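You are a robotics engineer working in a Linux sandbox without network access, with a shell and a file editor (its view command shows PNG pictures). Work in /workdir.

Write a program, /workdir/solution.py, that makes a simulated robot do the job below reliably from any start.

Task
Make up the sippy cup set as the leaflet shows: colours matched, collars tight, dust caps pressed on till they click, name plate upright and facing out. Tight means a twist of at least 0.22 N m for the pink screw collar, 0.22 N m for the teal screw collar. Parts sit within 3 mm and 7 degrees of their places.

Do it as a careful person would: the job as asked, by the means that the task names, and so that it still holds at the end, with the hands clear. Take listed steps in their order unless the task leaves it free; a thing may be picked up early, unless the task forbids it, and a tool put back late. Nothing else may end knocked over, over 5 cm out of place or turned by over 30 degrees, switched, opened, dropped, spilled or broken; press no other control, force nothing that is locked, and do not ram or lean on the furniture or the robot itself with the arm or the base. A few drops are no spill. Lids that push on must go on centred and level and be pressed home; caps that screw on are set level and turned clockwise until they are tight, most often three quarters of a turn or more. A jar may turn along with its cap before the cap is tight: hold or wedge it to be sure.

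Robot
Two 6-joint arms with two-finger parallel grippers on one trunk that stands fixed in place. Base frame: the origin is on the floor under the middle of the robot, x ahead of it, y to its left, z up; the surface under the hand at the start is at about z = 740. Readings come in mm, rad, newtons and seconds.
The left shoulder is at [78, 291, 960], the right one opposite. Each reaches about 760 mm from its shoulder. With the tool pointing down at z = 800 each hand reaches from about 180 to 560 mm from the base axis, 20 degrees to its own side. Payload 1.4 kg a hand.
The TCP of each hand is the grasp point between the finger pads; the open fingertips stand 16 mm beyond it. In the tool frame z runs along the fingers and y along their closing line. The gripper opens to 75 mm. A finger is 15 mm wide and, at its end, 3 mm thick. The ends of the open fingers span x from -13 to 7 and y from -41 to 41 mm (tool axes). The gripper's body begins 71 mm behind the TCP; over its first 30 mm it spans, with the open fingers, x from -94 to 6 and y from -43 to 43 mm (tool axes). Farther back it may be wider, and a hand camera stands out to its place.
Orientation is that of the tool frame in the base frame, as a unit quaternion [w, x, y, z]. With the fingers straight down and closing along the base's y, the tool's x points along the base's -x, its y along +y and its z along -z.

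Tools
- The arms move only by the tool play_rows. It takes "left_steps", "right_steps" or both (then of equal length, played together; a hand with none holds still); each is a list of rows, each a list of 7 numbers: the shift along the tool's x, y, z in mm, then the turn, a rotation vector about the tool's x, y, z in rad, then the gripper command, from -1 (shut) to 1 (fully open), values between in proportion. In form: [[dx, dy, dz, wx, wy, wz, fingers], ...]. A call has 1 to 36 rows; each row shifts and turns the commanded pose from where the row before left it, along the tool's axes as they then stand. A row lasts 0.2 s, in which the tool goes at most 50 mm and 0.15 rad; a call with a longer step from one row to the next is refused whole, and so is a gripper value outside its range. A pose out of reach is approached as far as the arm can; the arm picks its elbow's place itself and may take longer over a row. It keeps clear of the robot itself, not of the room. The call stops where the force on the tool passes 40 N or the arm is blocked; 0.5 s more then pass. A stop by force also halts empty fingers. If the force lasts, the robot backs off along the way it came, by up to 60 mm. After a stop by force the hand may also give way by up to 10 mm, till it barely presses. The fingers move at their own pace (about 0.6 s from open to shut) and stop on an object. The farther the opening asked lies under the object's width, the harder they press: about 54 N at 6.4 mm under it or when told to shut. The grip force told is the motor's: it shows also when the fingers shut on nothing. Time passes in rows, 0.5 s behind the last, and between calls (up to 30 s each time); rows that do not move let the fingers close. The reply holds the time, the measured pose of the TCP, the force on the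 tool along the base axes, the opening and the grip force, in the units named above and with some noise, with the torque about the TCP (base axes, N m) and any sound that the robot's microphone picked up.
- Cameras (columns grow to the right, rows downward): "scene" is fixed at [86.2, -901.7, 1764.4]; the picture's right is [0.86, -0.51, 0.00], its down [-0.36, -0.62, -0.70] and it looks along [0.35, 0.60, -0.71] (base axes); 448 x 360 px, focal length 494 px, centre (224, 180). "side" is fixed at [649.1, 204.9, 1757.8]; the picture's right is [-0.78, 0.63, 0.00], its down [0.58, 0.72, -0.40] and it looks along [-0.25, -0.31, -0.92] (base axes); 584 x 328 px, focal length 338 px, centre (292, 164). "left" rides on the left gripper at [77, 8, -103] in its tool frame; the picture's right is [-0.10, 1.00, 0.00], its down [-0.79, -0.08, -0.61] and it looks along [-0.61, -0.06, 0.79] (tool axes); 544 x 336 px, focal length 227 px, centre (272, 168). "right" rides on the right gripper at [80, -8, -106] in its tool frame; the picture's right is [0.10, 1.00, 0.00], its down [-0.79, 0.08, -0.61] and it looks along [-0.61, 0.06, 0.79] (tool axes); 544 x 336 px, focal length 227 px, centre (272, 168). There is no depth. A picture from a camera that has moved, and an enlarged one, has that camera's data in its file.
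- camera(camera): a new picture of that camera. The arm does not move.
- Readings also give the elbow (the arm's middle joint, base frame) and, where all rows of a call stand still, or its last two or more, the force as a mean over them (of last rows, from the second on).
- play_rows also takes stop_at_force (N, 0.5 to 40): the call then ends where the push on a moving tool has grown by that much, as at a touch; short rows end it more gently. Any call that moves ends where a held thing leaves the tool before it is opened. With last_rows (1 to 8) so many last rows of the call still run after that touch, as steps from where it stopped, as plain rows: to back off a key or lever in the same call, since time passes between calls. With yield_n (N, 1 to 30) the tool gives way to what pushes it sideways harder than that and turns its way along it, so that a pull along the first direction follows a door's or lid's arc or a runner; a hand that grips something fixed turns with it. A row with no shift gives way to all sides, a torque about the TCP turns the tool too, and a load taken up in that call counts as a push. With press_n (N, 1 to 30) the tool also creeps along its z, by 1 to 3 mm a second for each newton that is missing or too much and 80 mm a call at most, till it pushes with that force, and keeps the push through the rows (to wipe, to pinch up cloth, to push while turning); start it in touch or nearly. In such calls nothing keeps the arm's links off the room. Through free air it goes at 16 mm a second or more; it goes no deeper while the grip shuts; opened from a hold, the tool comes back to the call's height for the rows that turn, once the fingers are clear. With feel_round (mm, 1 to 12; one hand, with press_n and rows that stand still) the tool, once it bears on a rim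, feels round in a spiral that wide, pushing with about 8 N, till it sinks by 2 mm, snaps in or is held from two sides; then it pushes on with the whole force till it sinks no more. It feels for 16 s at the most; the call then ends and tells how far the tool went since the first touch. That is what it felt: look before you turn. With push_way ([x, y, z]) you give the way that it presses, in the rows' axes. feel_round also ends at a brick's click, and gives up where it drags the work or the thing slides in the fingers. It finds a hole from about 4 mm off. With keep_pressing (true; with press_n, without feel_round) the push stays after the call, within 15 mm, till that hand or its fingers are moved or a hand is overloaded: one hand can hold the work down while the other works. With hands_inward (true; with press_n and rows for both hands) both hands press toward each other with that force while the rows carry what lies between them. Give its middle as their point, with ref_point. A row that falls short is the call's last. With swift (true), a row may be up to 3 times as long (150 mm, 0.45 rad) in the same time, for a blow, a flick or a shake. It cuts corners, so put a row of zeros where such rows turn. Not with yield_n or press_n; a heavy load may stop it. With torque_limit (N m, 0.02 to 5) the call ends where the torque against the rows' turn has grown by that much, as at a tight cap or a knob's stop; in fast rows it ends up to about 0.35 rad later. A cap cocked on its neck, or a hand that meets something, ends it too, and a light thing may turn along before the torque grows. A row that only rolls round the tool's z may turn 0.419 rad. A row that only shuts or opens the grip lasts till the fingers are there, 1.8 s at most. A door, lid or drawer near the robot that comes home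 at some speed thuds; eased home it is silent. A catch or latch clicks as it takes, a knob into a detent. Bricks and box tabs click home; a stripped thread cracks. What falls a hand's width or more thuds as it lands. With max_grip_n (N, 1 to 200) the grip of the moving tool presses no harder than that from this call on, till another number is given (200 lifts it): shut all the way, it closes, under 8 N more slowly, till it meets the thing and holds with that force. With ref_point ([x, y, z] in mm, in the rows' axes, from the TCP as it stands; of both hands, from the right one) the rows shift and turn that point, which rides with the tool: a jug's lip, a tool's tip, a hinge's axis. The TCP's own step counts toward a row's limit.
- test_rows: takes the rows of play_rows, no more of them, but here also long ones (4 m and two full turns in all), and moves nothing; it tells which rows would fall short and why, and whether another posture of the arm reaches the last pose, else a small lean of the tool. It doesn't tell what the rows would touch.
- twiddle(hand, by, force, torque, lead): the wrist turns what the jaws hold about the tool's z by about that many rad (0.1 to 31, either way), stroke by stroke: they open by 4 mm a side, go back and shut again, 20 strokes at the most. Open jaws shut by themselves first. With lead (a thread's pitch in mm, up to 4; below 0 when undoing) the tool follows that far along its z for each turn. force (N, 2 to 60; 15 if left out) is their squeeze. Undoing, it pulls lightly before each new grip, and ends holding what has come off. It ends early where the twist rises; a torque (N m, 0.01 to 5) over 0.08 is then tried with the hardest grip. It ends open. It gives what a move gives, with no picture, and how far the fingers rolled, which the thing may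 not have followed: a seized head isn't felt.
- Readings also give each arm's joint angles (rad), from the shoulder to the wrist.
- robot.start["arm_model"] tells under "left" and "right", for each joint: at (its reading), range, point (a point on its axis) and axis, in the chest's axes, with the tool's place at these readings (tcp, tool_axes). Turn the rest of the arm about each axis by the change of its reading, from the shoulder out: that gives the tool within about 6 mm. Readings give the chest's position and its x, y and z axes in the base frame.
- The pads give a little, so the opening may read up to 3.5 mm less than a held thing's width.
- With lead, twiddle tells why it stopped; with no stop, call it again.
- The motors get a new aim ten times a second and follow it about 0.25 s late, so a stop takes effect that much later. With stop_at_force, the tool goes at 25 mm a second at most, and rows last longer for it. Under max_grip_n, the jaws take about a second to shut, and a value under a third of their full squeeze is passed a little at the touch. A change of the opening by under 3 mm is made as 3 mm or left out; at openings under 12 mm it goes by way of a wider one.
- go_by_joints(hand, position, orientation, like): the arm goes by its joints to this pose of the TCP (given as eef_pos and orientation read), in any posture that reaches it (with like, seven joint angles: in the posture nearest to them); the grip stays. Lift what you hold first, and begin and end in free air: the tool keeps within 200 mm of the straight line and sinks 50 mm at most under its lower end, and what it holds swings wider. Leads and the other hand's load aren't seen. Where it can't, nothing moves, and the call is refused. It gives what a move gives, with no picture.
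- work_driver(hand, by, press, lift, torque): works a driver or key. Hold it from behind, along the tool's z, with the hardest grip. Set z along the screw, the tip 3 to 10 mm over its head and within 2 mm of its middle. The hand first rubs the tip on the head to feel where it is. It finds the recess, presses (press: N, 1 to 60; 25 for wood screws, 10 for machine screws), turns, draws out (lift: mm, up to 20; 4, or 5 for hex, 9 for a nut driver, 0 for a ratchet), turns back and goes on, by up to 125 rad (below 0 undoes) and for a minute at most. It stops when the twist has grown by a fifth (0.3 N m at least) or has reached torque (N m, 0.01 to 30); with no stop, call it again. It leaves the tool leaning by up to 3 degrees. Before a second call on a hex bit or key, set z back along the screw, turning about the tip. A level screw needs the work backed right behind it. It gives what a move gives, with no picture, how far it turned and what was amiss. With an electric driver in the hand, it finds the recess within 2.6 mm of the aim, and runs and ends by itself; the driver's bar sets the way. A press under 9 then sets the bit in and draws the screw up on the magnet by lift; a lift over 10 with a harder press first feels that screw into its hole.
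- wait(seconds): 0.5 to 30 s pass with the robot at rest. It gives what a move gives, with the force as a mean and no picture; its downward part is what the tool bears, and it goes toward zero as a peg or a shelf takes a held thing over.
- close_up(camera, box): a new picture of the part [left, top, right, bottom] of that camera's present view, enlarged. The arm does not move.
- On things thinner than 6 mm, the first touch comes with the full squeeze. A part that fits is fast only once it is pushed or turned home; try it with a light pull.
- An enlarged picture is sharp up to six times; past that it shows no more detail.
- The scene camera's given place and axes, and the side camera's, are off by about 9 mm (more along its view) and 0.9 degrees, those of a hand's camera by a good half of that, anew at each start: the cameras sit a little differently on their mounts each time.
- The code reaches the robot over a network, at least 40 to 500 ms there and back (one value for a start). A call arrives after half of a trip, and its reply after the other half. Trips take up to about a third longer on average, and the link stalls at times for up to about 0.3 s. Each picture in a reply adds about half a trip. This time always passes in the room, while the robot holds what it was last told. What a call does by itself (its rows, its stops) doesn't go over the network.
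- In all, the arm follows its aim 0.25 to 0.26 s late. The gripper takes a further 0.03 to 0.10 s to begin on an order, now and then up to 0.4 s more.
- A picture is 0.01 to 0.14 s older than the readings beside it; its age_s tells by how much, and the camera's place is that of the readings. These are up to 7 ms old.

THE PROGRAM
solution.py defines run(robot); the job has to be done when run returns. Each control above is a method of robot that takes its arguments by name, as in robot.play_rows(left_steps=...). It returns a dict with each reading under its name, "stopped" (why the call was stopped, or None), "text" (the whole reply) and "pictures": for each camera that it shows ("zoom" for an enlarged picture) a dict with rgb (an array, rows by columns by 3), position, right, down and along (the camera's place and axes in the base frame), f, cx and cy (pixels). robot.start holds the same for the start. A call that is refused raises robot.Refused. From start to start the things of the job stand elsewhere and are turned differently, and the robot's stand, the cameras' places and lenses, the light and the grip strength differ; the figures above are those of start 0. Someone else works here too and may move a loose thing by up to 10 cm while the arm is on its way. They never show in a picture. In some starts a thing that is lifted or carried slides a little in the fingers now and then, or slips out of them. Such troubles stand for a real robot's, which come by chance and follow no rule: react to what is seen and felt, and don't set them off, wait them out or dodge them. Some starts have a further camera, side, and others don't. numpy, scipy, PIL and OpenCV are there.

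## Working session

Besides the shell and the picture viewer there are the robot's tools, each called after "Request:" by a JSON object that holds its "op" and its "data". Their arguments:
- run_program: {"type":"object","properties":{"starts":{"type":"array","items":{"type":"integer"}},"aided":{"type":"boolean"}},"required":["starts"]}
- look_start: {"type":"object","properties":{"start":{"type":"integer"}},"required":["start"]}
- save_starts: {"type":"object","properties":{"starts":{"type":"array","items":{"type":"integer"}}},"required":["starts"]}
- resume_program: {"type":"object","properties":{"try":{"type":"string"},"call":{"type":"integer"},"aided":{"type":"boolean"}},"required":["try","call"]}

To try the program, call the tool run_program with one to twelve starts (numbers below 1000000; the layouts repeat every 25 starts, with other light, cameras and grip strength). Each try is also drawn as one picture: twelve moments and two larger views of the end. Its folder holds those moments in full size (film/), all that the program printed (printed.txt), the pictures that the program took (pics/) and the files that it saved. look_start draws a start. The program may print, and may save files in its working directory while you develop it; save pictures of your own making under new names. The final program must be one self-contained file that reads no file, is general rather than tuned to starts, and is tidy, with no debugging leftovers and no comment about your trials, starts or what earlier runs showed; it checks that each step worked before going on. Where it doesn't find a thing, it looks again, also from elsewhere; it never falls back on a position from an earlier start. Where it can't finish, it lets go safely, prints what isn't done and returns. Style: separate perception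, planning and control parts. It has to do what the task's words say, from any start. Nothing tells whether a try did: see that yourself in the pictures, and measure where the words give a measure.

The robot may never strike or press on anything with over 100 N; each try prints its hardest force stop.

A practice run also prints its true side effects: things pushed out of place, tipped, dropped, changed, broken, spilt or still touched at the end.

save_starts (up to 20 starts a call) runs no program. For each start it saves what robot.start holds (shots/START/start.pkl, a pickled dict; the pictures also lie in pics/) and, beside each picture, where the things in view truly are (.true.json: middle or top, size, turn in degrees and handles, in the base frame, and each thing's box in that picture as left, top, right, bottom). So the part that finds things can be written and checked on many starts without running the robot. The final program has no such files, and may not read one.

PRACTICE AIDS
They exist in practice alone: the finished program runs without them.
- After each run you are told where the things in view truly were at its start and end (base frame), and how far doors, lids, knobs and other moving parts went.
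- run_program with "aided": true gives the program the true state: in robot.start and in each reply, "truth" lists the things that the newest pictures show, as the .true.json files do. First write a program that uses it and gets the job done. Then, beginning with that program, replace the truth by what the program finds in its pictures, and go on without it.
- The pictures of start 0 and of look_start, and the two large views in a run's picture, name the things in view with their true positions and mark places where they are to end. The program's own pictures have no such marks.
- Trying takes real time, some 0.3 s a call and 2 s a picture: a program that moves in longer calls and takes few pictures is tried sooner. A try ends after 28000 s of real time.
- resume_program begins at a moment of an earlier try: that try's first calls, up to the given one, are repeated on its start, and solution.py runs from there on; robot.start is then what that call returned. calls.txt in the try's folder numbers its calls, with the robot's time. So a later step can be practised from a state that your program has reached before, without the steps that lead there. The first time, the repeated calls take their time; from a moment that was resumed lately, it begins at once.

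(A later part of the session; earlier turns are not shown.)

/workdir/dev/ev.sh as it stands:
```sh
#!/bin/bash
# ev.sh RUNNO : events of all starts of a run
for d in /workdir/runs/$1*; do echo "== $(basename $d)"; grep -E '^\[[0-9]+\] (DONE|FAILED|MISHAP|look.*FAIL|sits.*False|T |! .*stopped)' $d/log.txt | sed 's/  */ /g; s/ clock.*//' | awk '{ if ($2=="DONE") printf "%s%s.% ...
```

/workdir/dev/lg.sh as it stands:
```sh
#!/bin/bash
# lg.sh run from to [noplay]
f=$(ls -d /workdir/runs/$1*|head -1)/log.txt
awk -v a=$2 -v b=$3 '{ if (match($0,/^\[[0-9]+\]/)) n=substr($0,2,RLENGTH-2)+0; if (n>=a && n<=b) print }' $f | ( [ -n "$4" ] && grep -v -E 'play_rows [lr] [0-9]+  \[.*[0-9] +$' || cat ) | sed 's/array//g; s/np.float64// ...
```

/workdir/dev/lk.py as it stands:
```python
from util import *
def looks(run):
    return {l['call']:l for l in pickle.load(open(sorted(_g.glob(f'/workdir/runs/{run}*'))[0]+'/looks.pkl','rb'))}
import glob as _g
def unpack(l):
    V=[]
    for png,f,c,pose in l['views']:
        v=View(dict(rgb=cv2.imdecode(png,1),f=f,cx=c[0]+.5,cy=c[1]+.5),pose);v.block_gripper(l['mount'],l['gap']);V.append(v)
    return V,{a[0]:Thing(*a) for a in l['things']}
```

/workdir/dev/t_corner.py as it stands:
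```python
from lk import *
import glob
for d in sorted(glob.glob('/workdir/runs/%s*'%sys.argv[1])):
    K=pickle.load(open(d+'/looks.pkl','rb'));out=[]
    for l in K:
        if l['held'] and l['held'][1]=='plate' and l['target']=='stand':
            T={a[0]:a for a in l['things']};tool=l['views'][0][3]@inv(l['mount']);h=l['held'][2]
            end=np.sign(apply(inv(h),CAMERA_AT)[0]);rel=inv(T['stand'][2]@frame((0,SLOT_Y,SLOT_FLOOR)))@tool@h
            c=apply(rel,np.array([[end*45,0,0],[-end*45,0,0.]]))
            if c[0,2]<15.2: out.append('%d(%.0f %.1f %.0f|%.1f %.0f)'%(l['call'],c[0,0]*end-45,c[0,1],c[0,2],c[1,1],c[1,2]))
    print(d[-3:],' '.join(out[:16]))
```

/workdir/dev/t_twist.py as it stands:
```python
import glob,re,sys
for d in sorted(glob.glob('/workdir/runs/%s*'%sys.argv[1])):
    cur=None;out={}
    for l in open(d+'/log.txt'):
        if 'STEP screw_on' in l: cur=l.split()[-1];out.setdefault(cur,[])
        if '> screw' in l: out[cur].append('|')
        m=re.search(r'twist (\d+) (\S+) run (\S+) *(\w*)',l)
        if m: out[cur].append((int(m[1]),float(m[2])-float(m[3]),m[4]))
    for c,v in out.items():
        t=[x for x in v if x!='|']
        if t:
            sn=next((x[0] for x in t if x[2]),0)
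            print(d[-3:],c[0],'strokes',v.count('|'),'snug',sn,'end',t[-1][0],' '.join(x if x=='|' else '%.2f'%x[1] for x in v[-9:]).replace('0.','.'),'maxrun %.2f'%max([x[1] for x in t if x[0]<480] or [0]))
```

Request:
{"op": "run_program", "data": {"starts": [150,152,153,154,155,156,157,158,159,160,161,164]}}

```text
start 150: the program ran to its end; ended at 1621 s after 1079 calls; force stops 0; side effects: none; picture: runs/027_start150/film.png
truly, at the start (base frame, mm): bamboo gift stand middle [486.0, -315.0, 762.0], turned -90.0 degrees; pink sippy cup middle [460.0, -123.0, 804.0], turned -122.0 degrees; pink handle ring middle [311.0, 227.0, 770.0], turned 11.0 degrees; drinking spout middle [428.0, 285.0, 758.0], turned 126.0 degrees; teal sippy cup middle [493.0, -25.0, 804.0], turned -90.0 degrees; teal handle ring middle [373.0, 39.0, 779.0], turned -90.0 degrees; drinking spout middle [562.0, 231.0, 762.0], turned -21.0 degrees; name plate middle [365.0, -385.0, 772.0], turned -90.0 degrees; pink screw collar middle [373.0, -80.0, 759.0], turned 90.0 degrees; pink dust cap middle [558.0, 89.0, 763.0], turned 143.0 degrees; teal screw collar middle [351.0, -151.0, 759.0], turned 4.0 degrees; teal dust cap middle [377.0, -276.0, 766.0], turned 78.0 degrees; wooden block middle [373.0, 187.0, 776.0], turned -90.0 degrees; wooden block middle [373.0, 39.0, 776.0], turned -90.0 degrees; black kit board middle [435.0, -115.0, 751.0], turned -90.0 degrees
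truly, at the end (base frame, mm): bamboo gift stand middle [490.0, -313.0, 762.0], turned -91.0 degrees; pink sippy cup middle [499.0, -245.0, 816.0], turned -158.0 degrees; pink handle ring middle [498.0, -245.0, 829.0], turned -90.0 degrees; teal sippy cup middle [498.0, -382.0, 816.0], turned -77.0 degrees; teal handle ring middle [498.0, -381.0, 829.0], turned -92.0 degrees; drinking spout middle [499.0, -245.0, 883.0], turned -124.0 degrees; name plate middle [451.0, -312.0, 784.0], turned -91.0 degrees; pink screw collar middle [499.0, -245.0, 871.0], turned -141.0 degrees; pink dust cap middle [499.0, -245.0, 894.0], turned 155.0 degrees; teal screw collar middle [498.0, -382.0, 871.0], turned 158.0 degrees; teal dust cap middle [498.0, -382.0, 894.0], turned 65.0 degrees; wooden block middle [374.0, 187.0, 776.0], turned -90.0 degrees; black kit board middle [436.0, -115.0, 751.0], turned -90.0 degrees
The sippy cup set is made up.

start 152: the program ran to its end; ended at 1595 s after 1253 calls; force stops 0; side effects: none; picture: runs/027_start152/film.png
truly, at the start (base frame, mm): bamboo gift stand middle [536.0, -215.0, 762.0], turned -90.0 degrees; pink sippy cup middle [543.0, -15.0, 804.0], turned -90.0 degrees; pink handle ring middle [373.0, 370.0, 766.0], turned -4.0 degrees; drinking spout middle [640.0, 331.0, 758.0], turned 115.0 degrees; teal sippy cup middle [543.0, 75.0, 804.0], turned -90.0 degrees; teal handle ring middle [423.0, 139.0, 779.0], turned -90.0 degrees; drinking spout middle [548.0, 321.0, 767.0], turned -5.0 degrees; name plate middle [415.0, -285.0, 772.0], turned -90.0 degrees; pink screw collar middle [467.0, 19.0, 759.0], turned -91.0 degrees; pink dust cap middle [559.0, 158.0, 766.0], turned 144.0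 degrees; teal screw collar middle [407.0, -97.0, 759.0], turned -9.0 degrees; teal dust cap middle [395.0, -193.0, 766.0], turned 160.0 degrees; wooden block middle [423.0, 139.0, 776.0], turned -90.0 degrees; wooden block middle [423.0, 287.0, 776.0], turned -90.0 degrees; black kit board middle [485.0, -15.0, 751.0], turned -90.0 degrees
truly, at the end (base frame, mm): bamboo gift stand middle [543.0, -212.0, 762.0], turned -90.0 degrees; pink sippy cup middle [551.0, -144.0, 816.0], turned -107.0 degrees; pink handle ring middle [551.0, -144.0, 829.0], turned -89.0 degrees; drinking spout middle [552.0, -144.0, 883.0], turned -2.0 degrees; teal sippy cup middle [551.0, -281.0, 816.0], turned -84.0 degrees; teal handle ring middle [551.0, -280.0, 829.0], turned -91.0 degrees; drinking spout middle [551.0, -281.0, 883.0], turned -71.0 degrees; name plate middle [503.0, -213.0, 784.0], turned -90.0 degrees; pink screw collar middle [551.0, -144.0, 871.0], turned 38.0 degrees; pink dust cap middle [551.0, -144.0, 894.0], turned 78.0 degrees; teal screw collar middle [551.0, -281.0, 871.0], turned 155.0 degrees; teal dust cap middle [551.0, -281.0, 894.0], turned 145.0 degrees; wooden block middle [424.0, 287.0, 776.0], turned -90.0 degrees; wooden block middle [424.0, 139.0, 776.0], turned -90.0 degrees
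Taking stock: the teal cap lies differently.
The sippy cup set is made up.

start 153: the program ran to its end; ended at 1579 s after 1260 calls; force stops 0; side effects: none; picture: runs/027_start153/film.png
truly, at the start (base frame, mm): bamboo gift stand middle [536.0, -165.0, 762.0], turned -90.0 degrees; pink sippy cup middle [589.0, 43.0, 804.0], turned -112.0 degrees; pink handle ring middle [569.0, 439.0, 766.0], turned 179.0 degrees; drinking spout middle [608.0, 262.0, 763.0], turned -92.0 degrees; teal sippy cup middle [543.0, 125.0, 804.0], turned -90.0 degrees; teal handle ring middle [423.0, 189.0, 779.0], turned -90.0 degrees; drinking spout middle [508.0, 336.0, 767.0], turned 53.0 degrees; name plate middle [415.0, -235.0, 772.0], turned -90.0 degrees; pink screw collar middle [448.0, 68.0, 759.0], turned 60.0 degrees; pink dust cap middle [501.0, 211.0, 766.0], turned 44.0 degrees; teal screw collar middle [423.0, -20.0, 759.0], turned 90.0 degrees; teal dust cap middle [389.0, -117.0, 766.0], turned -149.0 degrees; wooden block middle [423.0, 189.0, 776.0], turned -90.0 degrees; wooden block middle [423.0, 337.0, 776.0], turned -90.0 degrees; black kit board middle [485.0, 35.0, 751.0], turned -90.0 degrees
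truly, at the end (base frame, mm): bamboo gift stand middle [543.0, -161.0, 762.0], turned -91.0 degrees; pink sippy cup middle [552.0, -93.0, 816.0], turned 130.0 degrees; pink handle ring middle [552.0, -93.0, 829.0], turned -90.0 degrees; drinking spout middle [552.0, -93.0, 883.0], turned 103.0 degrees; teal sippy cup middle [550.0, -229.0, 816.0], turned -62.0 degrees; teal handle ring middle [551.0, -228.0, 829.0], turned -91.0 degrees; drinking spout middle [550.0, -229.0, 883.0], turned 3.0 degrees; name plate middle [503.0, -162.0, 784.0], turned -90.0 degrees; pink screw collar middle [552.0, -93.0, 871.0], turned 51.0 degrees; pink dust cap middle [552.0, -93.0, 894.0], turned 81.0 degrees; teal screw collar middle [550.0, -229.0, 871.0], turned -101.0 degrees; teal dust cap middle [550.0, -229.0, 894.0], turned -173.0 degrees; wooden block middle [424.0, 338.0, 776.0], turned -90.0 degrees; wooden block middle [424.0, 190.0, 776.0], turned -90.0 degrees
The sippy cup set is made up.

start 154: the program ran to its end; ended at 1640 s after 1282 calls; force stops 0; side effects: none; picture: runs/027_start154/film.png
truly, at the start (base frame, mm): bamboo gift stand middle [541.0, -325.0, 762.0], turned -90.0 degrees; pink sippy cup middle [551.0, -125.0, 804.0], turned -90.0 degrees; pink handle ring middle [589.0, 188.0, 770.0], turned 162.0 degrees; drinking spout middle [405.0, 291.0, 758.0], turned 152.0 degrees; teal sippy cup middle [551.0, -35.0, 804.0], turned -90.0 degrees; teal handle ring middle [432.0, 30.0, 779.0], turned -90.0 degrees; drinking spout middle [594.0, 286.0, 758.0], turned -84.0 degrees; name plate middle [420.0, -394.0, 772.0], turned -90.0 degrees; pink screw collar middle [411.0, -98.0, 759.0], turned -161.0 degrees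; pink dust cap middle [505.0, 64.0, 766.0], turned -180.0 degrees; teal screw collar middle [395.0, -199.0, 759.0], turned 90.0 degrees; teal dust cap middle [349.0, -413.0, 757.0], turned 39.0 degrees; wooden block middle [433.0, 178.0, 776.0], turned -90.0 degrees; wooden block middle [432.0, 30.0, 776.0], turned -90.0 degrees; black kit board middle [493.0, -125.0, 751.0], turned -90.0 degrees
truly, at the end (base frame, mm): bamboo gift stand middle [549.0, -323.0, 762.0], turned -91.0 degrees; pink sippy cup middle [557.0, -254.0, 816.0], turned -82.0 degrees; pink handle ring middle [557.0, -255.0, 829.0], turned 87.0 degrees; drinking spout middle [555.0, -391.0, 883.0], turned 69.0 degrees; teal sippy cup middle [555.0, -391.0, 816.0], turned -91.0 degrees; teal handle ring middle [556.0, -391.0, 829.0], turned -92.0 degrees; drinking spout middle [557.0, -254.0, 883.0], turned 124.0 degrees; name plate middle [510.0, -323.0, 784.0], turned -91.0 degrees; pink screw collar middle [557.0, -254.0, 871.0], turned -11.0 degrees; pink dust cap middle [557.0, -254.0, 894.0], turned 168.0 degrees; teal screw collar middle [555.0, -391.0, 871.0], turned -112.0 degrees; teal dust cap middle [555.0, -391.0, 894.0], turned 47.0 degrees; wooden block middle [434.0, 178.0, 776.0], turned -90.0 degrees
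The sippy cup set is made up.

start 155: the program ran to its end; ended at 2121 s after 1325 calls; force stops 0; side effects: none; picture: runs/027_start155/film.png
truly, at the start (base frame, mm): bamboo gift stand middle [536.0, -165.0, 762.0], turned -90.0 degrees; pink sippy cup middle [560.0, 19.0, 804.0], turned 5.0 degrees; pink handle ring middle [472.0, 458.0, 755.0], turned -61.0 degrees; drinking spout middle [636.0, 287.0, 758.0], turned -160.0 degrees; teal sippy cup middle [513.0, 92.0, 804.0], turned -89.0 degrees; teal handle ring middle [423.0, 189.0, 779.0], turned -90.0 degrees; drinking spout middle [552.0, 277.0, 767.0], turned -112.0 degrees; name plate middle [415.0, -235.0, 772.0], turned -90.0 degrees; pink screw collar middle [387.0, 70.0, 759.0], turned 167.0 degrees; pink dust cap middle [543.0, 210.0, 766.0], turned 90.0 degrees; teal screw collar middle [406.0, -40.0, 759.0], turned -179.0 degrees; teal dust cap middle [387.0, -129.0, 766.0], turned 49.0 degrees; black kit board middle [485.0, 35.0, 751.0], turned -90.0 degrees; wooden block middle [423.0, 337.0, 776.0], turned -90.0 degrees; wooden block middle [423.0, 189.0, 776.0], turned -90.0 degrees
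truly, at the end (base frame, mm): bamboo gift stand middle [546.0, -162.0, 762.0], turned -91.0 degrees; pink sippy cup middle [555.0, -93.0, 816.0], turned 8.0 degrees; pink handle ring middle [554.0, -93.0, 829.0], turned -91.0 degrees; drinking spout middle [554.0, -93.0, 883.0], turned -162.0 degrees; teal sippy cup middle [554.0, -230.0, 816.0], turned -65.0 degrees; teal handle ring middle [554.0, -230.0, 829.0], turned -89.0 degrees; drinking spout middle [554.0, -230.0, 883.0], turned 178.0 degrees; name plate middle [506.0, -162.0, 784.0], turned -90.0 degrees; pink screw collar middle [555.0, -93.0, 871.0], turned -49.0 degrees; pink dust cap middle [555.0, -93.0, 894.0], turned 120.0 degrees; teal screw collar middle [554.0, -230.0, 871.0], turned -45.0 degrees; teal dust cap middle [554.0, -230.0, 894.0], turned 21.0 degrees; wooden block middle [424.0, 337.0, 776.0], turned -90.0 degrees; wooden block middle [425.0, 189.0, 776.0], turned -90.0 degrees
The sippy cup set is made up.

start 156: the program ran to its end; ended at 1581 s after 1299 calls; force stops 0; side effects: none; picture: runs/027_start156/film.png
truly, at the start (base frame, mm): bamboo gift stand middle [536.0, -215.0, 762.0], turned -90.0 degrees; pink sippy cup middle [569.0, -13.0, 804.0], turned 73.0 degrees; pink handle ring middle [362.0, 336.0, 766.0], turned 78.0 degrees; drinking spout middle [535.0, 241.0, 767.0], turned -1.0 degrees; teal sippy cup middle [543.0, 75.0, 804.0], turned -90.0 degrees; teal handle ring middle [423.0, 139.0, 779.0], turned -90.0 degrees; drinking spout middle [643.0, 331.0, 758.0], turned 61.0 degrees; name plate middle [415.0, -285.0, 772.0], turned -90.0 degrees; pink screw collar middle [423.0, 20.0, 759.0], turned 90.0 degrees; pink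 dust cap middle [604.0, 166.0, 764.0], turned 5.0 degrees; teal screw collar middle [423.0, -70.0, 759.0], turned 90.0 degrees; teal dust cap middle [354.0, -295.0, 762.0], turned -85.0 degrees; wooden block middle [423.0, 139.0, 776.0], turned -90.0 degrees; wooden block middle [423.0, 287.0, 776.0], turned -90.0 degrees; black kit board middle [485.0, -15.0, 751.0], turned -90.0 degrees
truly, at the end (base frame, mm): bamboo gift stand middle [543.0, -213.0, 762.0], turned -90.0 degrees; pink sippy cup middle [551.0, -145.0, 816.0], turned 73.0 degrees; pink handle ring middle [550.0, -144.0, 829.0], turned 88.0 degrees; drinking spout middle [551.0, -144.0, 883.0], turned 2.0 degrees; teal sippy cup middle [551.0, -282.0, 816.0], turned -155.0 degrees; teal handle ring middle [551.0, -282.0, 829.0], turned -90.0 degrees; drinking spout middle [552.0, -281.0, 883.0], turned -129.0 degrees; name plate middle [503.0, -214.0, 784.0], turned -90.0 degrees; pink screw collar middle [551.0, -145.0, 871.0], turned -149.0 degrees; pink dust cap middle [551.0, -145.0, 894.0], turned -5.0 degrees; teal screw collar middle [551.0, -282.0, 871.0], turned 124.0 degrees; teal dust cap middle [551.0, -282.0, 894.0], turned -90.0 degrees; wooden block middle [424.0, 287.0, 776.0], turned -90.0 degrees; wooden block middle [424.0, 139.0, 776.0], turned -90.0 degrees
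The sippy cup set is made up.

start 157: the program ran to its end; ended at 1445 s after 1086 calls; force stops 0; side effects: none; picture: runs/027_start157/film.png
truly, at the start (base frame, mm): bamboo gift stand middle [486.0, -315.0, 762.0], turned -90.0 degrees; pink sippy cup middle [464.0, -109.0, 804.0], turned 42.0 degrees; pink handle ring middle [405.0, 290.0, 766.0], turned 174.0 degrees; drinking spout middle [565.0, 206.0, 759.0], turned -2.0 degrees; teal sippy cup middle [493.0, -25.0, 804.0], turned -90.0 degrees; teal handle ring middle [373.0, 39.0, 779.0], turned -90.0 degrees; drinking spout middle [569.0, 270.0, 758.0], turned -86.0 degrees; name plate middle [365.0, -385.0, 772.0], turned -90.0 degrees; pink screw collar middle [373.0, -80.0, 759.0], turned 90.0 degrees; pink dust cap middle [451.0, 87.0, 766.0], turned -163.0 degrees; teal screw collar middle [373.0, -170.0, 759.0], turned 90.0 degrees; teal dust cap middle [303.0, -352.0, 762.0], turned -31.0 degrees; wooden block middle [373.0, 39.0, 776.0], turned -90.0 degrees; wooden block middle [373.0, 187.0, 776.0], turned -90.0 degrees; black kit board middle [435.0, -115.0, 751.0], turned -90.0 degrees; sippy cup leaflet middle [721.0, -82.0, 873.0], turned -84.0 degrees
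truly, at the end (base frame, mm): bamboo gift stand middle [490.0, -315.0, 762.0], turned -90.0 degrees; pink sippy cup middle [497.0, -247.0, 816.0], turned 6.0 degrees; pink handle ring middle [497.0, -247.0, 829.0], turned 90.0 degrees; drinking spout middle [497.0, -384.0, 883.0], turned -78.0 degrees; teal sippy cup middle [497.0, -383.0, 816.0], turned -130.0 degrees; teal handle ring middle [497.0, -383.0, 829.0], turned -91.0 degrees; drinking spout middle [497.0, -247.0, 883.0], turned 159.0 degrees; name plate middle [449.0, -315.0, 784.0], turned -90.0 degrees; pink screw collar middle [497.0, -247.0, 871.0], turned -129.0 degrees; pink dust cap middle [497.0, -247.0, 894.0], turned -168.0 degrees; teal screw collar middle [497.0, -383.0, 871.0], turned -113.0 degrees; teal dust cap middle [497.0, -383.0, 894.0], turned 108.0 degrees; wooden block middle [373.0, 187.0, 776.0], turned -90.0 degrees; black kit board middle [436.0, -115.0, 751.0], turned -90.0 degrees
Taking stock: the pink collar is not where it should be.
The sippy cup set is made up.

start 158: the program ran to its end; ended at 1436 s after 890 calls; force stops 0; side effects: none; picture: runs/027_start158/film.png
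truly, at the start (base frame, mm): bamboo gift stand middle [477.0, -361.0, 762.0], turned 91.0 degrees; pink sippy cup middle [404.0, -154.0, 804.0], turned -88.0 degrees; pink handle ring middle [277.0, 231.0, 770.0], turned 122.0 degrees; drinking spout middle [417.0, 155.0, 767.0], turned -7.0 degrees; teal sippy cup middle [443.0, -75.0, 804.0], turned -90.0 degrees; teal handle ring middle [323.0, -11.0, 779.0], turned -90.0 degrees; drinking spout middle [484.0, 241.0, 758.0], turned -33.0 degrees; name plate middle [315.0, -435.0, 772.0], turned -90.0 degrees; pink screw collar middle [499.0, -178.0, 759.0], turned 149.0 degrees; pink dust cap middle [421.0, 15.0, 766.0], turned -79.0 degrees; teal screw collar middle [323.0, -220.0, 759.0], turned 90.0 degrees; teal dust cap middle [328.0, -334.0, 766.0], turned 132.0 degrees; black kit board middle [385.0, -165.0, 751.0], turned -90.0 degrees; wooden block middle [323.0, 137.0, 776.0], turned -90.0 degrees; wooden block middle [323.0, -11.0, 776.0], turned -90.0 degrees; sippy cup leaflet middle [709.0, -200.0, 873.0], turned -87.0 degrees
truly, at the end (base frame, mm): bamboo gift stand middle [483.0, -362.0, 762.0], turned 91.0 degrees; pink sippy cup middle [478.0, -431.0, 816.0], turned -100.0 degrees; pink handle ring middle [478.0, -431.0, 829.0], turned 91.0 degrees; teal sippy cup middle [475.0, -295.0, 816.0], turned -142.0 degrees; teal handle ring middle [475.0, -295.0, 829.0], turned -89.0 degrees; drinking spout middle [476.0, -295.0, 883.0], turned 174.0 degrees; name plate middle [523.0, -362.0, 784.0], turned 91.0 degrees; pink screw collar middle [478.0, -431.0, 871.0], turned 11.0 degrees; pink dust cap middle [478.0, -431.0, 894.0], turned -134.0 degrees; teal screw collar middle [475.0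, -295.0, 871.0], turned -121.0 degrees; teal dust cap middle [475.0, -295.0, 894.0], turned 148.0 degrees; wooden block middle [324.0, 137.0, 776.0], turned -90.0 degrees; black kit board middle [386.0, -165.0, 751.0], turned -90.0 degrees; towel basket middle [585.0, 440.0, 775.0], turned -90.0 degrees
The sippy cup set is made up.

start 159: the program ran to its end; ended at 2072 s after 1433 calls; force stops 0; side effects: none; picture: runs/027_start159/film.png
truly, at the start (base frame, mm): bamboo gift stand middle [536.0, -265.0, 762.0], turned -90.0 degrees; pink sippy cup middle [594.0, -64.0, 804.0], turned 134.0 degrees; pink handle ring middle [479.0, 340.0, 770.0], turned -113.0 degrees; drinking spout middle [346.0, 218.0, 758.0], turned 12.0 degrees; teal sippy cup middle [676.0, 33.0, 769.0], turned 99.0 degrees; teal handle ring middle [423.0, 89.0, 779.0], turned -90.0 degrees; drinking spout middle [577.0, 192.0, 767.0], turned 170.0 degrees; name plate middle [415.0, -335.0, 772.0], turned -90.0 degrees; pink screw collar middle [423.0, -30.0, 759.0], turned 90.0 degrees; pink dust cap middle [515.0, 109.0, 766.0], turned 32.0 degrees; teal screw collar middle [423.0, -120.0, 759.0], turned 90.0 degrees; teal dust cap middle [356.0, -326.0, 762.0], turned 58.0 degrees; black kit board middle [485.0, -65.0, 751.0], turned -90.0 degrees; wooden block middle [423.0, 237.0, 776.0], turned -90.0 degrees; wooden block middle [423.0, 89.0, 776.0], turned -90.0 degrees
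truly, at the end (base frame, mm): bamboo gift stand middle [542.0, -263.0, 762.0], turned -90.0 degrees; pink sippy cup middle [549.0, -196.0, 816.0], turned -22.0 degrees; pink handle ring middle [550.0, -195.0, 829.0], turned 91.0 degrees; drinking spout middle [550.0, -331.0, 883.0], turned -76.0 degrees; teal sippy cup middle [550.0, -330.0, 816.0], turned -151.0 degrees; teal handle ring middle [549.0, -331.0, 829.0], turned -91.0 degrees; drinking spout middle [550.0, -196.0, 883.0], turned -68.0 degrees; name plate middle [500.0, -264.0, 784.0], turned -90.0 degrees; pink screw collar middle [549.0, -196.0, 871.0], turned 65.0 degrees; pink dust cap middle [549.0, -196.0, 894.0], turned 50.0 degrees; teal screw collar middle [550.0, -330.0, 871.0], turned -160.0 degrees; teal dust cap middle [550.0, -330.0, 894.0], turned 55.0 degrees; wooden block middle [424.0, 237.0, 776.0], turned -90.0 degrees
Taking stock: the right arm stopped short.
Taking stock: the right arm stopped short.
Taking stock: the right arm stopped short.
Taking stock: the right arm stopped short.
Taking stock: the right arm stopped short.
Taking stock: something has been moved.
The sippy cup set is made up.

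start 160: the program ran to its end; ended at 1525 s after 1022 calls; force stops 0; side effects: none; picture: runs/027_start160/film.png
truly, at the start (base frame, mm): bamboo gift stand middle [486.0, -315.0, 762.0], turned -90.0 degrees; pink sippy cup middle [459.0, -105.0, 804.0], turned -99.0 degrees; pink handle ring middle [384.0, 293.0, 766.0], turned 148.0 degrees; drinking spout middle [575.0, 103.0, 758.0], turned 52.0 degrees; teal sippy cup middle [493.0, -25.0, 804.0], turned -90.0 degrees; teal handle ring middle [373.0, 39.0, 779.0], turned -90.0 degrees; drinking spout middle [561.0, 281.0, 758.0], turned -161.0 degrees; name plate middle [365.0, -385.0, 772.0], turned -90.0 degrees; pink screw collar middle [369.0, -105.0, 759.0], turned 2.0 degrees; pink dust cap middle [493.0, 60.0, 766.0], turned 90.0 degrees; teal screw collar middle [352.0, -190.0, 759.0], turned -74.0 degrees; teal dust cap middle [304.0, -346.0, 762.0], turned -39.0 degrees; black kit board middle [435.0, -115.0, 751.0], turned -90.0 degrees; wooden block middle [373.0, 39.0, 776.0], turned -90.0 degrees; wooden block middle [373.0, 187.0, 776.0], turned -90.0 degrees; towel basket middle [635.0, 490.0, 775.0], turned -90.0 degrees
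truly, at the end (base frame, mm): bamboo gift stand middle [492.0, -314.0, 762.0], turned -90.0 degrees; pink sippy cup middle [500.0, -246.0, 816.0], turned -112.0 degrees; pink handle ring middle [500.0, -246.0, 829.0], turned 92.0 degrees; drinking spout middle [500.0, -246.0, 883.0], turned 55.0 degrees; teal sippy cup middle [499.0, -383.0, 816.0], turned -133.0 degrees; teal handle ring middle [499.0, -383.0, 829.0], turned -88.0 degrees; drinking spout middle [499.0, -382.0, 883.0], turned 48.0 degrees; name plate middle [450.0, -313.0, 784.0], turned -90.0 degrees; pink screw collar middle [500.0, -246.0, 871.0], turned 146.0 degrees; pink dust cap middle [500.0, -246.0, 894.0], turned 83.0 degrees; teal screw collar middle [499.0, -383.0, 871.0], turned 71.0 degrees; teal dust cap middle [499.0, -383.0, 894.0], turned -60.0 degrees; wooden block middle [374.0, 187.0, 776.0], turned -90.0 degrees; black kit board middle [436.0, -115.0, 751.0], turned -90.0 degrees
The sippy cup set is made up.

start 161: the program ran to its end; ended at 1617 s after 1202 calls; force stops 0; side effects: none; picture: runs/027_start161/film.png
truly, at the start (base frame, mm): bamboo gift stand middle [536.0, -365.0, 762.0], turned -90.0 degrees; pink sippy cup middle [584.0, -175.0, 804.0], turned 153.0 degrees; pink handle ring middle [532.0, 219.0, 766.0], turned 4.0 degrees; drinking spout middle [636.0, 92.0, 758.0], turned -131.0 degrees; teal sippy cup middle [486.0, -117.0, 804.0], turned -163.0 degrees; teal handle ring middle [423.0, -11.0, 779.0], turned -90.0 degrees; drinking spout middle [414.0, 217.0, 763.0], turned -123.0 degrees; name plate middle [415.0, -435.0, 772.0], turned -90.0 degrees; pink screw collar middle [387.0, -128.0, 759.0], turned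 163.0 degrees; pink dust cap middle [583.0, 12.0, 766.0], turned -87.0 degrees; teal screw collar middle [391.0, -214.0, 759.0], turned 101.0 degrees; teal dust cap middle [349.0, -351.0, 757.0], turned 128.0 degrees; wooden block middle [423.0, 137.0, 776.0], turned -90.0 degrees; wooden block middle [423.0, -11.0, 776.0], turned -90.0 degrees; black kit board middle [485.0, -165.0, 751.0], turned -90.0 degrees
truly, at the end (base frame, mm): bamboo gift stand middle [543.0, -366.0, 762.0], turned -90.0 degrees; pink sippy cup middle [551.0, -298.0, 816.0], turned 159.0 degrees; pink handle ring middle [552.0, -297.0, 829.0], turned -89.0 degrees; drinking spout middle [551.0, -434.0, 883.0], turned 147.0 degrees; teal sippy cup middle [551.0, -434.0, 816.0], turned -175.0 degrees; teal handle ring middle [550.0, -434.0, 829.0], turned -93.0 degrees; drinking spout middle [551.0, -298.0, 883.0], turned 175.0 degrees; name plate middle [503.0, -365.0, 784.0], turned -90.0 degrees; pink screw collar middle [551.0, -298.0, 871.0], turned -45.0 degrees; pink dust cap middle [551.0, -298.0, 894.0], turned -90.0 degrees; teal screw collar middle [551.0, -434.0, 871.0], turned -96.0 degrees; teal dust cap middle [551.0, -434.0, 894.0], turned 129.0 degrees; wooden block middle [424.0, 137.0, 776.0], turned -90.0 degrees; black kit board middle [486.0, -165.0, 751.0], turned -90.0 degrees
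The sippy cup set is made up.

start 164: the program ran to its end; ended at 1963 s after 1236 calls; force stops 0; side effects: none; picture: runs/027_start164/film.png
truly, at the start (base frame, mm): bamboo gift stand middle [536.0, -265.0, 762.0], turned -90.0 degrees; pink sippy cup middle [520.0, -67.0, 804.0], turned -78.0 degrees; pink handle ring middle [494.0, 308.0, 770.0], turned -56.0 degrees; drinking spout middle [623.0, 293.0, 758.0], turned -120.0 degrees; teal sippy cup middle [661.0, 21.0, 785.0], turned -94.0 degrees; teal handle ring middle [423.0, 89.0, 779.0], turned -90.0 degrees; drinking spout middle [350.0, 200.0, 758.0], turned -174.0 degrees; name plate middle [415.0, -335.0, 772.0], turned -90.0 degrees; pink screw collar middle [423.0, -30.0, 759.0], turned 90.0 degrees; pink dust cap middle [587.0, 112.0, 766.0], turned -159.0 degrees; teal screw collar middle [423.0, -120.0, 759.0], turned 90.0 degrees; teal dust cap middle [391.0, -251.0, 766.0], turned 1.0 degrees; wooden block middle [423.0, 89.0, 776.0], turned -90.0 degrees; wooden block middle [423.0, 237.0, 776.0], turned -90.0 degrees; black kit board middle [485.0, -65.0, 751.0], turned -90.0 degrees
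truly, at the end (base frame, mm): bamboo gift stand middle [545.0, -264.0, 762.0], turned -90.0 degrees; pink sippy cup middle [553.0, -196.0, 816.0], turned -89.0 degrees; pink handle ring middle [553.0, -195.0, 829.0], turned 91.0 degrees; drinking spout middle [552.0, -196.0, 883.0], turned 174.0 degrees; teal sippy cup middle [551.0, -332.0, 816.0], turned 179.0 degrees; teal handle ring middle [552.0, -332.0, 829.0], turned -89.0 degrees; drinking spout middle [551.0, -332.0, 883.0], turned 149.0 degrees; name plate middle [504.0, -265.0, 784.0], turned -90.0 degrees; pink screw collar middle [553.0, -196.0, 871.0], turned -127.0 degrees; pink dust cap middle [553.0, -196.0, 894.0], turned -125.0 degrees; teal screw collar middle [551.0, -332.0, 871.0], turned -138.0 degrees; teal dust cap middle [551.0, -332.0, 894.0], turned -25.0 degrees; wooden block middle [424.0, 237.0, 776.0], turned -90.0 degrees; wooden block middle [424.0, 89.0, 776.0], turned -90.0 degrees
Taking stock: the pink ring slipped out of the fingers.
The sippy cup set is made up.
```

```bash
cd /workdir; W=130 dev/ev.sh 027 | grep -v -E '^\[[0-9]+\](cup|ring|spou|scre|squa|plat|cap_)' ; for d in runs/027*; do echo -n "$(basename $d | cut -c10-):$(grep -c 'heard: snap' $d/log.txt) "; done; echo; dev/py t_twist.py 027 | cut -c1-100; dev/py t_corner.py 027 | cut -c1-260
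```

```text
== 027_start150
   [368] sits pink spout False [ 4.2 3.6 3.2 3.2 -3.1 0.4]
   [1079] T 3295.393524646759 cpu 252.375670841
== 027_start152
   [995] MISHAP the teal cap lies differently
   [995] FAILED cap_on teal
   [1253] T 3060.4858536720276 cpu 247.005955065
== 027_start153
   [122] sits pink cup False [ 0.9 -1.8 11.7 0.3 0.4 -0.2]
   [499] sits teal collar False [ 0.5 1.6 3.6 -0.4 0.2 -0.2]
   [1153] MISHAP(no) board slid [1.6 2.9 0. 0. 0. 0.4]
   [1260] T 3423.283849954605 cpu 275.983161529
== 027_start154
   [760] sits pink collar False [ 1.2 2.9 3.5 -0.6 0.5 0.1]
   [798] sits pink collar False [ 1.9 2.4 2.5 -2. 1.9 0.4]
   [1282] T 3339.0537910461426 cpu 293.811402662
== 027_start155
   [773] sits pink collar False [ 1. 0.3 4.2 -0.1 0.2 0.3]
   [1325] T 4057.1272490024567 cpu 283.583039179
== 027_start156
   [43] MISHAP(no) strayed block 2
   [43] MISHAP(no) strayed teal collar
   [120] MISHAP(no) strayed pink collar
   [498] sits teal collar False [ 0.1 -0.9 4.1 1.1 -0.5 -0.1]
   [765] sits pink collar False [ 1.8 0.9 4.2 0.1 -0.1 0.2]
   [1110] sits teal cap False [ 1.1 4.1 3.5 0.1 -1.3 0.4]
   [1127] sits teal cap False [ 1.3 -1.2 5.5 0.7 -0.2 0.2]
   [1299] T 3392.2828385829926 cpu 279.714241209
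== 027_start157
   [624] look r FAIL dtool [-0.5 -0.6 0.4] | pink collar 0.05 [0. 0. 0. 0. 0. 0.] [393.9 -88.4 749. ]
   [624] MISHAP the pink collar is not where it should be
   [624] FAILED screw_on pink
   [1086] T 2929.6314237117767 cpu 266.119829468
== 027_start158
   [890] T 2848.9521613121033 cpu 216.278387923
== 027_start159
   [91] ! approach the right arm stopped short
   [91] MISHAP the right arm stopped short
   [93] FAILED cup teal
   [171] ! approach the right arm stopped short
   [171] MISHAP the right arm stopped short
   [208] ! approach the right arm stopped short
   [208] MISHAP the right arm stopped short
   [210] FAILED cup teal
   [244] ! approach the right arm stopped short
   [244] MISHAP the right arm stopped short
   [277] ! approach the right arm stopped short
   [277] MISHAP the right arm stopped short
   [681] sits teal collar False [ 1.8 0.9 4.2 -0.5 -0.3 0. ]
   [1137] MISHAP(no) strayed teal cap
   [1137] MISHAP something has been moved
   [1137] FAILED plate
   [1433] T 3806.7398750782013 cpu 409.598609616
== 027_start160
   [278] look r FAIL dtool [-0.5 1.3 -0.8] | pink ring 0.15 [0. 0. 0. 0. 0. 0.] [ 482.9 -252.5 801.9] | stand 0.56 [-0. -0.5 0.1]
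   [1022] T 3062.7400209903717 cpu 254.505311992
== 027_start161
   [456] sits teal collar False [ 1.7 1. 3.4 -0.9 1.1 -0.2]
   [1202] T 3300.0867166519165 cpu 228.768966991
== 027_start164
   [245] MISHAP the pink ring slipped out of the fingers
   [247] FAILED ring pink
   [272] sits pink ring False [ 4.5 -4.7 -8.7 13. -71.8 -2.5]
   [990] MISHAP(no) strayed teal cap
   [1236] T 3465.28102684021 cpu 320.790411065
150:2 152:2 153:2 154:2 155:2 156:2 157:2 158:2 159:2 160:2 161:2 164:2 
150 t strokes 4 snug 560 end 588 .04 .13 .11 .24 .26 .17 .33 .35 .31 maxrun 0.06
150 p strokes 5 snug 620 end 648 .08 .17 .23 .23 .18 .21 .35 .32 .35 maxrun 0.07
152 t strokes 5 snug 555 end 579 -.02 .00 .14 .16 .32 .36 .24 .25 .44 maxrun 0.04
152 p strokes 6 snug 560 end 578 -.05 -.03 .14 .15 | .12 .25 .25 .46 maxrun 0.04
153 t strokes 5 snug 595 end 615 .07 .08 .06 .16 .25 .25 .31 .41 .49 maxrun 0.05
153 p strokes 6 snug 611 end 631 | .05 .05 .15 .23 .31 .29 .22 .38 maxrun 0.04
154 t strokes 5 snug 565 end 581 | -.01 -.06 .06 .15 .19 .38 .32 .35 maxrun 0.04
154 p strokes 5 snug 575 end 607 .15 .23 .21 .31 .23 .27 .28 .34 .30 maxrun 0.04
155 t strokes 5 snug 566 end 578 | -.05 -.02 -.01 .06 .15 .18 .24 .49 maxrun 0.05
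155 p strokes 6 snug 576 end 600 .09 .11 .16 .27 .39 .31 .24 .26 .31 maxrun 0.05
156 t strokes 5 snug 622 end 642 .06 .12 .08 .13 .30 .17 .31 .27 .33 maxrun 0.05
156 p strokes 6 snug 560 end 586 .14 .07 | .10 .28 .21 .35 .39 .49 maxrun 0.06
157 t strokes 4 snug 570 end 590 .04 -.02 .09 .15 .25 .28 .30 .32 .30 maxrun 0.07
157 p strokes 4 snug 570 end 590 .01 .11 .11 .17 .17 .25 .36 .43 .37 maxrun 0.08
158 t strokes 4 snug 560 end 592 .14 .27 .24 .22 .28 .38 .35 .28 .32 maxrun 0.08
158 p strokes 4 snug 570 end 582 .03 -.06 .00 .08 .09 .15 .39 .29 .34 maxrun 0.05
159 t strokes 4 snug 560 end 584 .03 .04 .23 .36 .25 .27 .21 .32 .40 maxrun 0.08
159 p strokes 5 snug 561 end 649 .26 .32 .27 .29 .18 .21 .26 .31 .34 maxrun 0.08
160 t strokes 4 snug 560 end 580 -.02 .02 .06 .14 .26 .34 .37 .27 .37 maxrun 0.06
160 p strokes 5 snug 580 end 640 .20 .16 .33 .25 .27 .24 .28 .26 .40 maxrun 0.05
161 t strokes 5 snug 567 end 591 .00 .13 .14 .06 .16 .21 .37 .39 .35 maxrun 0.06
161 p strokes 5 snug 562 end 590 -.07 | .02 .26 .28 .24 .37 .38 .35 maxrun 0.03
164 t strokes 5 snug 567 end 575 .01 -.04 .00 -.03 .06 .02 .14 .28 .47 maxrun 0.06
164 p strokes 5 snug 557 end 577 .02 .01 .01 .15 .20 .25 .30 .33 .33 maxrun 0.05
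150 906(-6 -0.2 7|-0.4 18) 911(-0 -0.4 5|-0.6 6)
152 972(-5 -1.0 10|-0.8 21) 975(-5 -1.1 9|-0.7 20) 978(-4 -0.0 9|0.5 20) 984(-1 0.0 6|-0.3 7)
153 1041(-7 0.3 10|0.4 21) 1048(0 0.1 5|-0.1 6)
154 1110(-1 -1.8 14|-2.1 15) 1117(-5 -0.7 7|-1.5 18) 1122(-1 -0.8 2|-0.9 4)
155 1120(-0 -2.0 13|-1.5 13) 1139(-7 -1.1 9|-1.0 20) 1142(-6 -2.5 13|-1.8 23) 1145(-6 -0.4 8|0.7 18) 1150(-2 -0.0 7|-0.9 9)
156 1038(1 -1.5 15|-1.3 15) 1047(-6 -1.1 9|-2.0 21) 1050(-6 0.0 11|-1.1 22) 1057(-1 -0.1 5|-0.1 6)
157 926(-7 -0.3 8|-1.6 19) 931(-1 -0.9 3|-0.6 5)
158 739(-1 1.1 14|1.2 15) 746(-6 0.1 8|0.2 19) 751(-1 -0.0 2|0.6 5)
159 1205(-6 0.4 9|0.3 21) 1214(-1 -0.0 6|0.1 7)
160 856(-7 -0.9 9|-1.1 20) 863(-1 -0.2 5|-0.1 6)
161 1027(-7 1.7 13|1.0 24) 1030(-7 -0.1 11|-0.7 22) 1037(-1 0.0 5|-0.3 5)
164 1011(-4 -0.9 6|0.9 18) 1014(-5 -0.2 7|0.8 18) 1019(-1 -0.4 2|-0.6 4)
```

```bash
cd /workdir; W=175 dev/lg.sh 027_start159 26 93 | grep -v -E 'travel|withdraw -' | cut -c1-175 | awk 'NR<14 || /approach|look|MISHAP|set_down|sits/ || (substr($1,2)+0>=80)' | head -60; echo; W=175 dev/lg.sh 027_start159 160 330 noplay | grep -E 'approach|look|MISHAP|set_down|sits|find'| head -40
```

```text
[26] find stand [545.2 -265.2 749.1] 0 was None
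[26] find block 1 [432.6 237.1 749 ] 0 was None
[26] find block 2 None None was None
[26] find teal cup None None was None
[26] find pink cup [603.4 -63.8 749 ] 0 was None
[26] find teal ring [432.5 89.3 752.4] 1 was None
[26] find pink ring [487.9 337.3 744.1] 5 was None
[26] find teal collar [432.9 -120.2 749 ] 0 was None
[26] find pink collar [432.8 -30.2 749 ] 0 was None
[26] find teal cap [370 -326.2 745.8] 14 was None
[26] find pink cap [525 109.1 749 ] 0 was None
[26] find teal spout [355.2 217.4 740 ] 0 was None
[26] find pink spout [587.4 192.1 749 ] 0 was None
[27] > approach 'left' 'teal cup' 9 125 -10 0 [630.9 23.9 769.8] 91
[31] look l dtool [2.2 -1.4 1.9] | teal cup 0.64 [0.1 0.4 0.7 0.6 -1.8 0.2] [631 24.2 770.5]
[35] look l dtool [1.2 0.4 0.5] | teal cup 0.5 [-0.3 -0.3 0.2 -0 -0 -0.1] [630.7 23.9 770.7]
[45] look l dtool [-0.7 -0 -0.8] | held 0.24 [0.2 -0.3 0.2 -0.6 -0.3 -0.3]
[45] > set_down 'board' [425  -160  777.9]
[50] look l dtool [0.1 -2.2 2 ] | held 0.3 [0.1 -0.4 -0.3 -0.7 0.2 -0.2]
[56] look l dtool [-2.8 -0.8 -0.1] | held 0.39 [0.1 -1 -0.2 -2.7 0.1 -1.4]
[61] look l dtool [1.1 -0.1 0.3] | held 0.43 [0.1 -0.2 0.5 -0.7 -1.2 -0.5]
[67] look l dtool [0.2 0.2 -0 ] | held 0.52 [0.2 -0.2 0.2 -0.8 -1 -0.5]
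[72] look l dtool [0.6 0.1 -0.3] | held 0.64 [0.1 -0.1 -0.1 -0.4 -0.4 -0.3]
[80] look l dtool [0.2 -0.1 0.1] | held 0.59 [0.1 0 0.1 0.1 -0.2 0 ]
[80] sits teal cup True [0.5 -0.2 0.6 -0.1 -0.2 -0.5]
[80] > withdraw left
[81] l 2 [412.6 -190.4 790.2] F [-5 7.3 1.1] M [0.07 0.03 0.0] gap 75.1 0.1 
[82] l 8 [401.1 -144.5 864.9] F [5.2 -7 0.6] M [0.01 -0.01 0.05] gap 75.1 0.1 
[83] l 2 [399.5 -140.8 864.7] F [2.9 -4.7 -0.3] M [0.03 0.02 0.03] gap 75.1 0.0 
[85] look l dtool [-1.7 -1.6 -0.7] | teal cup 0.64 [2.4 0 0.9 -0.2 3.2 -0.4] [427.4 -160 778.8]
[86] l 27 [232.9 430.5 1003.1] F [2.2 2.3 1.1] M [-0.04 -0.04 -0.07] gap 75.1 0.1 
[86] > approach 'right' 'teal cup' 52 56 10 0 [427.4 -160  778.8] 90
[87] r 14 [438.5 -285.2 852.8] F [1.1 -1.5 1.2] M [-0.03 0.04 0.02] gap 75.1 0.0 
[88] r 2 [440.2 -282.6 853.1] F [-3.8 0.3 2.5] M [-0.04 0.01 0.03] gap 75.1 0.1 
[90] look r dtool [8.2 -4.2 -0.8] | teal cup 0.62 [0.4 -1.1 0.9 0.8 1.2 0.1] [427.8 -161.1 779.7]
[91] r 7 [424.2 -239.6 797.1] F [-0.8 -6.6 18.7] M [-2.15 -0.96 -0.65] gap 74.4 0.1 
[91] ! approach the right arm stopped short
[91] MISHAP the right arm stopped short
[91] > withdraw right
[92] r 8 [440 -284.9 865.3] F [-4.3 2.5 -0.8] M [0.04 -0.03 -0.07] gap 75.1 0.1 
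[93] r 2 [440.9 -292.4 868.9] F [-2.9 1.8 -0.3] M [0.02 -0.04 -0.03] gap 75.1 0.1 
[93] FAILED cup teal clock 173.4
[93] STEP cup pink
[93] > survey 

[162] look r dtool [0.4 -0.3 0.1] | stand 0.67 [-0.2 -0.1 -0 0 0 -0.1] [545.1 -265.9 749.2] | held 0.65 [0.1 0.1 -0.1 -0 0 0 ]
[162] sits pink cup True [-0.2 -0.5 0.3 0 0.1 0.2]
[167] look r dtool [0.3 0.5 -0 ] | pink cup 0.54 [-0.4 -0.2 -0.3 -0.1 0.3 -0 ] [551.9 -198.1 761 ] | stand 0.6 [-0.4 -0.4 -0.2]
[167] sits pink cup True [-0.3 0.3 -0.3 -0.1 0.3 0.2]
[167] > approach 'right' 'teal cup' 52 56 10 0 [426.6 -160.8 779.1] 90
[170] look r dtool [0.4 1.5 -0.7] | teal cup 0.74 [1.4 -0.1 0.1 0.4 1.4 -0.1] [428.1 -160.9 779.2]
[171] ! approach the right arm stopped short
[171] MISHAP the right arm stopped short
[199] find pink ring [489.6 339.3 748 ] 64 was [488.1 337.7 744.2]
[199] > approach 'right' 'teal cup' 52 63 10 0 [426.7 -160.8 779.3] 90
[203] look r dtool [0.2 -2 -1.1] | teal cup 0.66 [1 -0.2 -0.4 -0.7 2.1 -0.5] [427.8 -161 778.9]
[207] look r dtool [0 0.6 -0.3] | teal cup 0.61 [-0.1 0.1 -1.1 0.3 -2.1 0.2] [427.7 -160.9 777.7]
[208] ! approach the right arm stopped short
[208] MISHAP the right arm stopped short
[236] > approach 'right' 'teal cup' 52 -42 10 0 [426  -160.9 779.3] 90
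[240] look r dtool [0.5 -0.7 2.3] | teal cup 0.62 [0.6 -1.1 -0.3 0.3 1.9 -0 ] [426.6 -162 779 ]
[243] look r dtool [0.4 0.4 1.1] | teal cup 0.56 [0.7 0.1 -0.3 -0.2 -1.4 -0.1] [427.3 -161.9 778.8]
[244] ! approach the right arm stopped short
[244] MISHAP the right arm stopped short
[272] > approach 'right' 'teal cup' 52 56 10 0 [428  -160.9 779.1] 90
[275] look r dtool [0.5 1.3 0.1] | teal cup 0.76 [0.6 -0.3 0.3 0.4 -2.3 -0 ] [428.6 -161.1 779.4]
[277] ! approach the right arm stopped short
[277] MISHAP the right arm stopped short
[305] find teal cap [363.5 -325.6 745.2] 12 was [367 -326 745.6]
[305] > approach 'right' 'teal cup' 52 -42 10 0 [427.6 -160.8 777.8] 89
[308] look r dtool [-0.7 0.5 0.2] | teal cup 0.63 [0.1 -1.2 1.2 1 -1.9 0.2] [427.7 -162 779 ]
[311] look r dtool [-0.3 1 1.4] | teal cup 0.52 [0.3 0.2 0 -0.3 3.1 -0.2] [428 -161.8 779 ]
[318] look r dtool [0.1 0.2 -0.3] | held 0.54 [1.8 -6.8 1.2 9.4 1 -1.9]
[318] > set_down 'stand' [551.9 -333.3 761.1]
[323] look r dtool [1.7 0.2 -1.9] | stand 0.64 [0.7 0.1 0 0 -0 0.1] [545.6 -265.2 749.1] | held 0.67 [-0 -0.2 -0 0.1 -0 0.1]
[326] look r dtool [0.1 -0.2 0.1] | stand 0.66 [0 -0 0 -0 -0 0.] [545.6 -265.2 749.1] | held 0.68 [-0 -0 0 0 -0 0.]
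```

```bash
cd /workdir; W=175 dev/lg.sh 027_start164 225 300 | grep -v -E 'withdraw -' | awk '(substr($1,2)+0<=248) || /approach|look|MISHAP|set_down|sits|find/' | head -60
```

```text
[225] r 2 [542.6 -332.1 861.2] F [0.7 0.5 0.2] M [0.0 0.01 0.0] gap 74.9 0.0 
[226] r 5 [525.9 -348.8 901.5] F [0 -0.1 -2.6] M [-0.03 -0.03 -0.03] gap 74.9 0.1 
[227] r 2 [524.6 -347.4 906.8] F [7.2 -1.1 0 ] M [-0.05 0.07 -0.09] gap 74.9 0.1 
[229] look r dtool [-0.4 -0.1 -1.1] | teal ring 0.5 [0.3 -0.6 -0.1 0.1 -0.3 -0.1] [541.4 -324 801.6] | stand 0.64 [-0 -0.5 0 ]
[229] sits teal ring True [0.9 0.8 -0.1 0.1 -0.3 -0.1]
[229] DONE ring teal clock 372.2
[229] STEP ring pink
[229] > travel 'right' [222.8 -415.9 999.6]
[230] r 15 [229.4 -428.4 1001.3] F [4.1 -1.4 1.3] M [0.03 -0.07 0.01] gap 74.9 0.1 
[230] > approach 'left' 'pink ring' 42 56 0 0 [510.6 315.3 744.6] 6
[230] > travel 'left' [455.9 335.8 825.1]
[231] l 24 [440 325.8 832.8] F [0.7 1.2 3.7] M [0.0 0.07 0.04] gap 74.9 0.1 
[233] look l dtool [2 0 -0.2] | pink ring 0.45 [0.4 -0.5 -1 0.1 1.1 -0.1] [511 314.8 743.6]
[234] l 4 [473.6 315.1 819.2] F [-4.5 0.3 2.7] M [0.0 -0.07 -0.03] gap 74.9 0.0 
[235] l 2 [471.8 314.7 814.7] F [0.3 0.7 3.3] M [0.04 0.07 -0.07] gap 74.9 0.1 
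[236] l 2 [472 314.1 815.4] F [0.1 0.8 -3.6] M [0.03 -0.05 -0.05] gap 74.9 0.0 
[237] l 2 [471.9 314.6 815.9] F [-1.4 -0.1 -0.7] M [0.03 0.01 -0.02] gap 74.9 0.1 
[239] look l dtool [-0.1 -0.6 0.4] | pink ring 0.44 [1 -0.4 1.3 -0.7 -2.3 -0.6] [512 314.4 744.9]
[240] l 2 [482.2 312.8 811.4] F [-2.9 -0.3 3.3] M [0.0 0.02 0.05] gap 74.9 0.0 
[241] l 3 {'max_grip_n': 18} [482.7 312.3 811.6] F [0.2 -0.2 0 ] M [0.01 -0.02 -0.03] gap 55.4 14.1 
[242] l 4 [482.7 312.2 843.5] F [-0.2 -0.5 -4.3] M [0.0 -0.04 -0.01] gap 55.4 14.9 
[244] look l dtool [-0.3 0.8 -0.4] | held 0.35 [1.1 -0.5 0.2 1.7 -0.3 1.5]
[244] > set_down 'pink cup' [543.8 -188.7 801.7]
[244] > travel 'left' [538.6 -182.3 893.2]
[245] l 28 [520.8 -191.9 947 ] F [-5.6 4.9 -2.1] M [-0.01 -0.06 0.01] gap 25.5 0.0 stopped in row 26 left hand: the held thing left the tool; the commanded pose is now the mea
[245] ! travel the pink ring slipped out of the fingers
[245] ! set_down the pink ring slipped out of the fingers
[245] MISHAP the pink ring slipped out of the fingers
[245] > withdraw left
[246] l 2 [520.7 -191.7 946.6] F [0.5 0.4 0.4] M [0.01 0.0 -0.02] gap 74.9 0.0 
[247] l 5 [492.3 -160.9 970 ] F [5.3 -6 -0.1] M [0.01 0.04 -0.01] gap 74.9 0.1 
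[247] FAILED ring pink clock 421.6
[247] STEP ring pink
[247] > survey 
[247] > travel 'left' [315  264.3 981.4]
[248] l 20 [305.4 250 982.9] F [3.6 -2.1 -0.7] M [0.04 -0.02 0.01] gap 74.9 0.2 
[272] find pink ring [548.3 -193.4 792.8] 73 was None
[272] find teal cap [388.9 -236.8 752.2] 1 was [390.6 -238.7 749 ]
[272] sits pink ring False [4.5 -4.7 -8.7 13 -71.8 -2.5]
[272] > approach 'right' 'pink ring' 130 -21 0 0 [548.3 -193.4 792.8] 73
[275] look r dtool [0.7 -1 1.5] | pink ring 0.56 [3.7 -1.7 0.9 2 -4.4 -1.5] [552 -195.1 793.7] | stand 0.62 [0.8 0.3 0.2]
[278] look r dtool [-0.8 0.9 0.6] | pink ring 0.61 [-0.8 1.5 -3.5 -0.2 3.3 2.4] [551.2 -193.6 790.2] | stand 0.65 [0.2 -0.6 -0.2]
[284] look r dtool [-0.1 -0.2 -0.7] | held 0.58 [-0.5 0.8 -0.5 -0.7 -0.1 -0.5]
[284] > set_down 'block 2' [431.4 100.4 752 ]
[288] look r dtool [0.2 -2.8 -0.4] | block 2 0.54 [0.5 0.2 -0.1 -0 -0 -0 ] [431.9 100.6 748.9] | held 0.78 [0.2 -0.4 -0 0.4 0.1 0.3]
[297] look r dtool [-1 0.6 -1.2] | block 2 0.47 [-0.4 0.3 -0 -0 -0 0 ] [431.5 100.9 748.8] | held 0.79 [0 0 -0 -0 -0 -0.]
[300] look r dtool [-0.3 -0.1 -0.5] | block 2 0.46 [0 -0 -0 -0 -0 0.] [431.5 100.9 748.8] | held 0.78 [0 0 -0 -0 0 0.]
```

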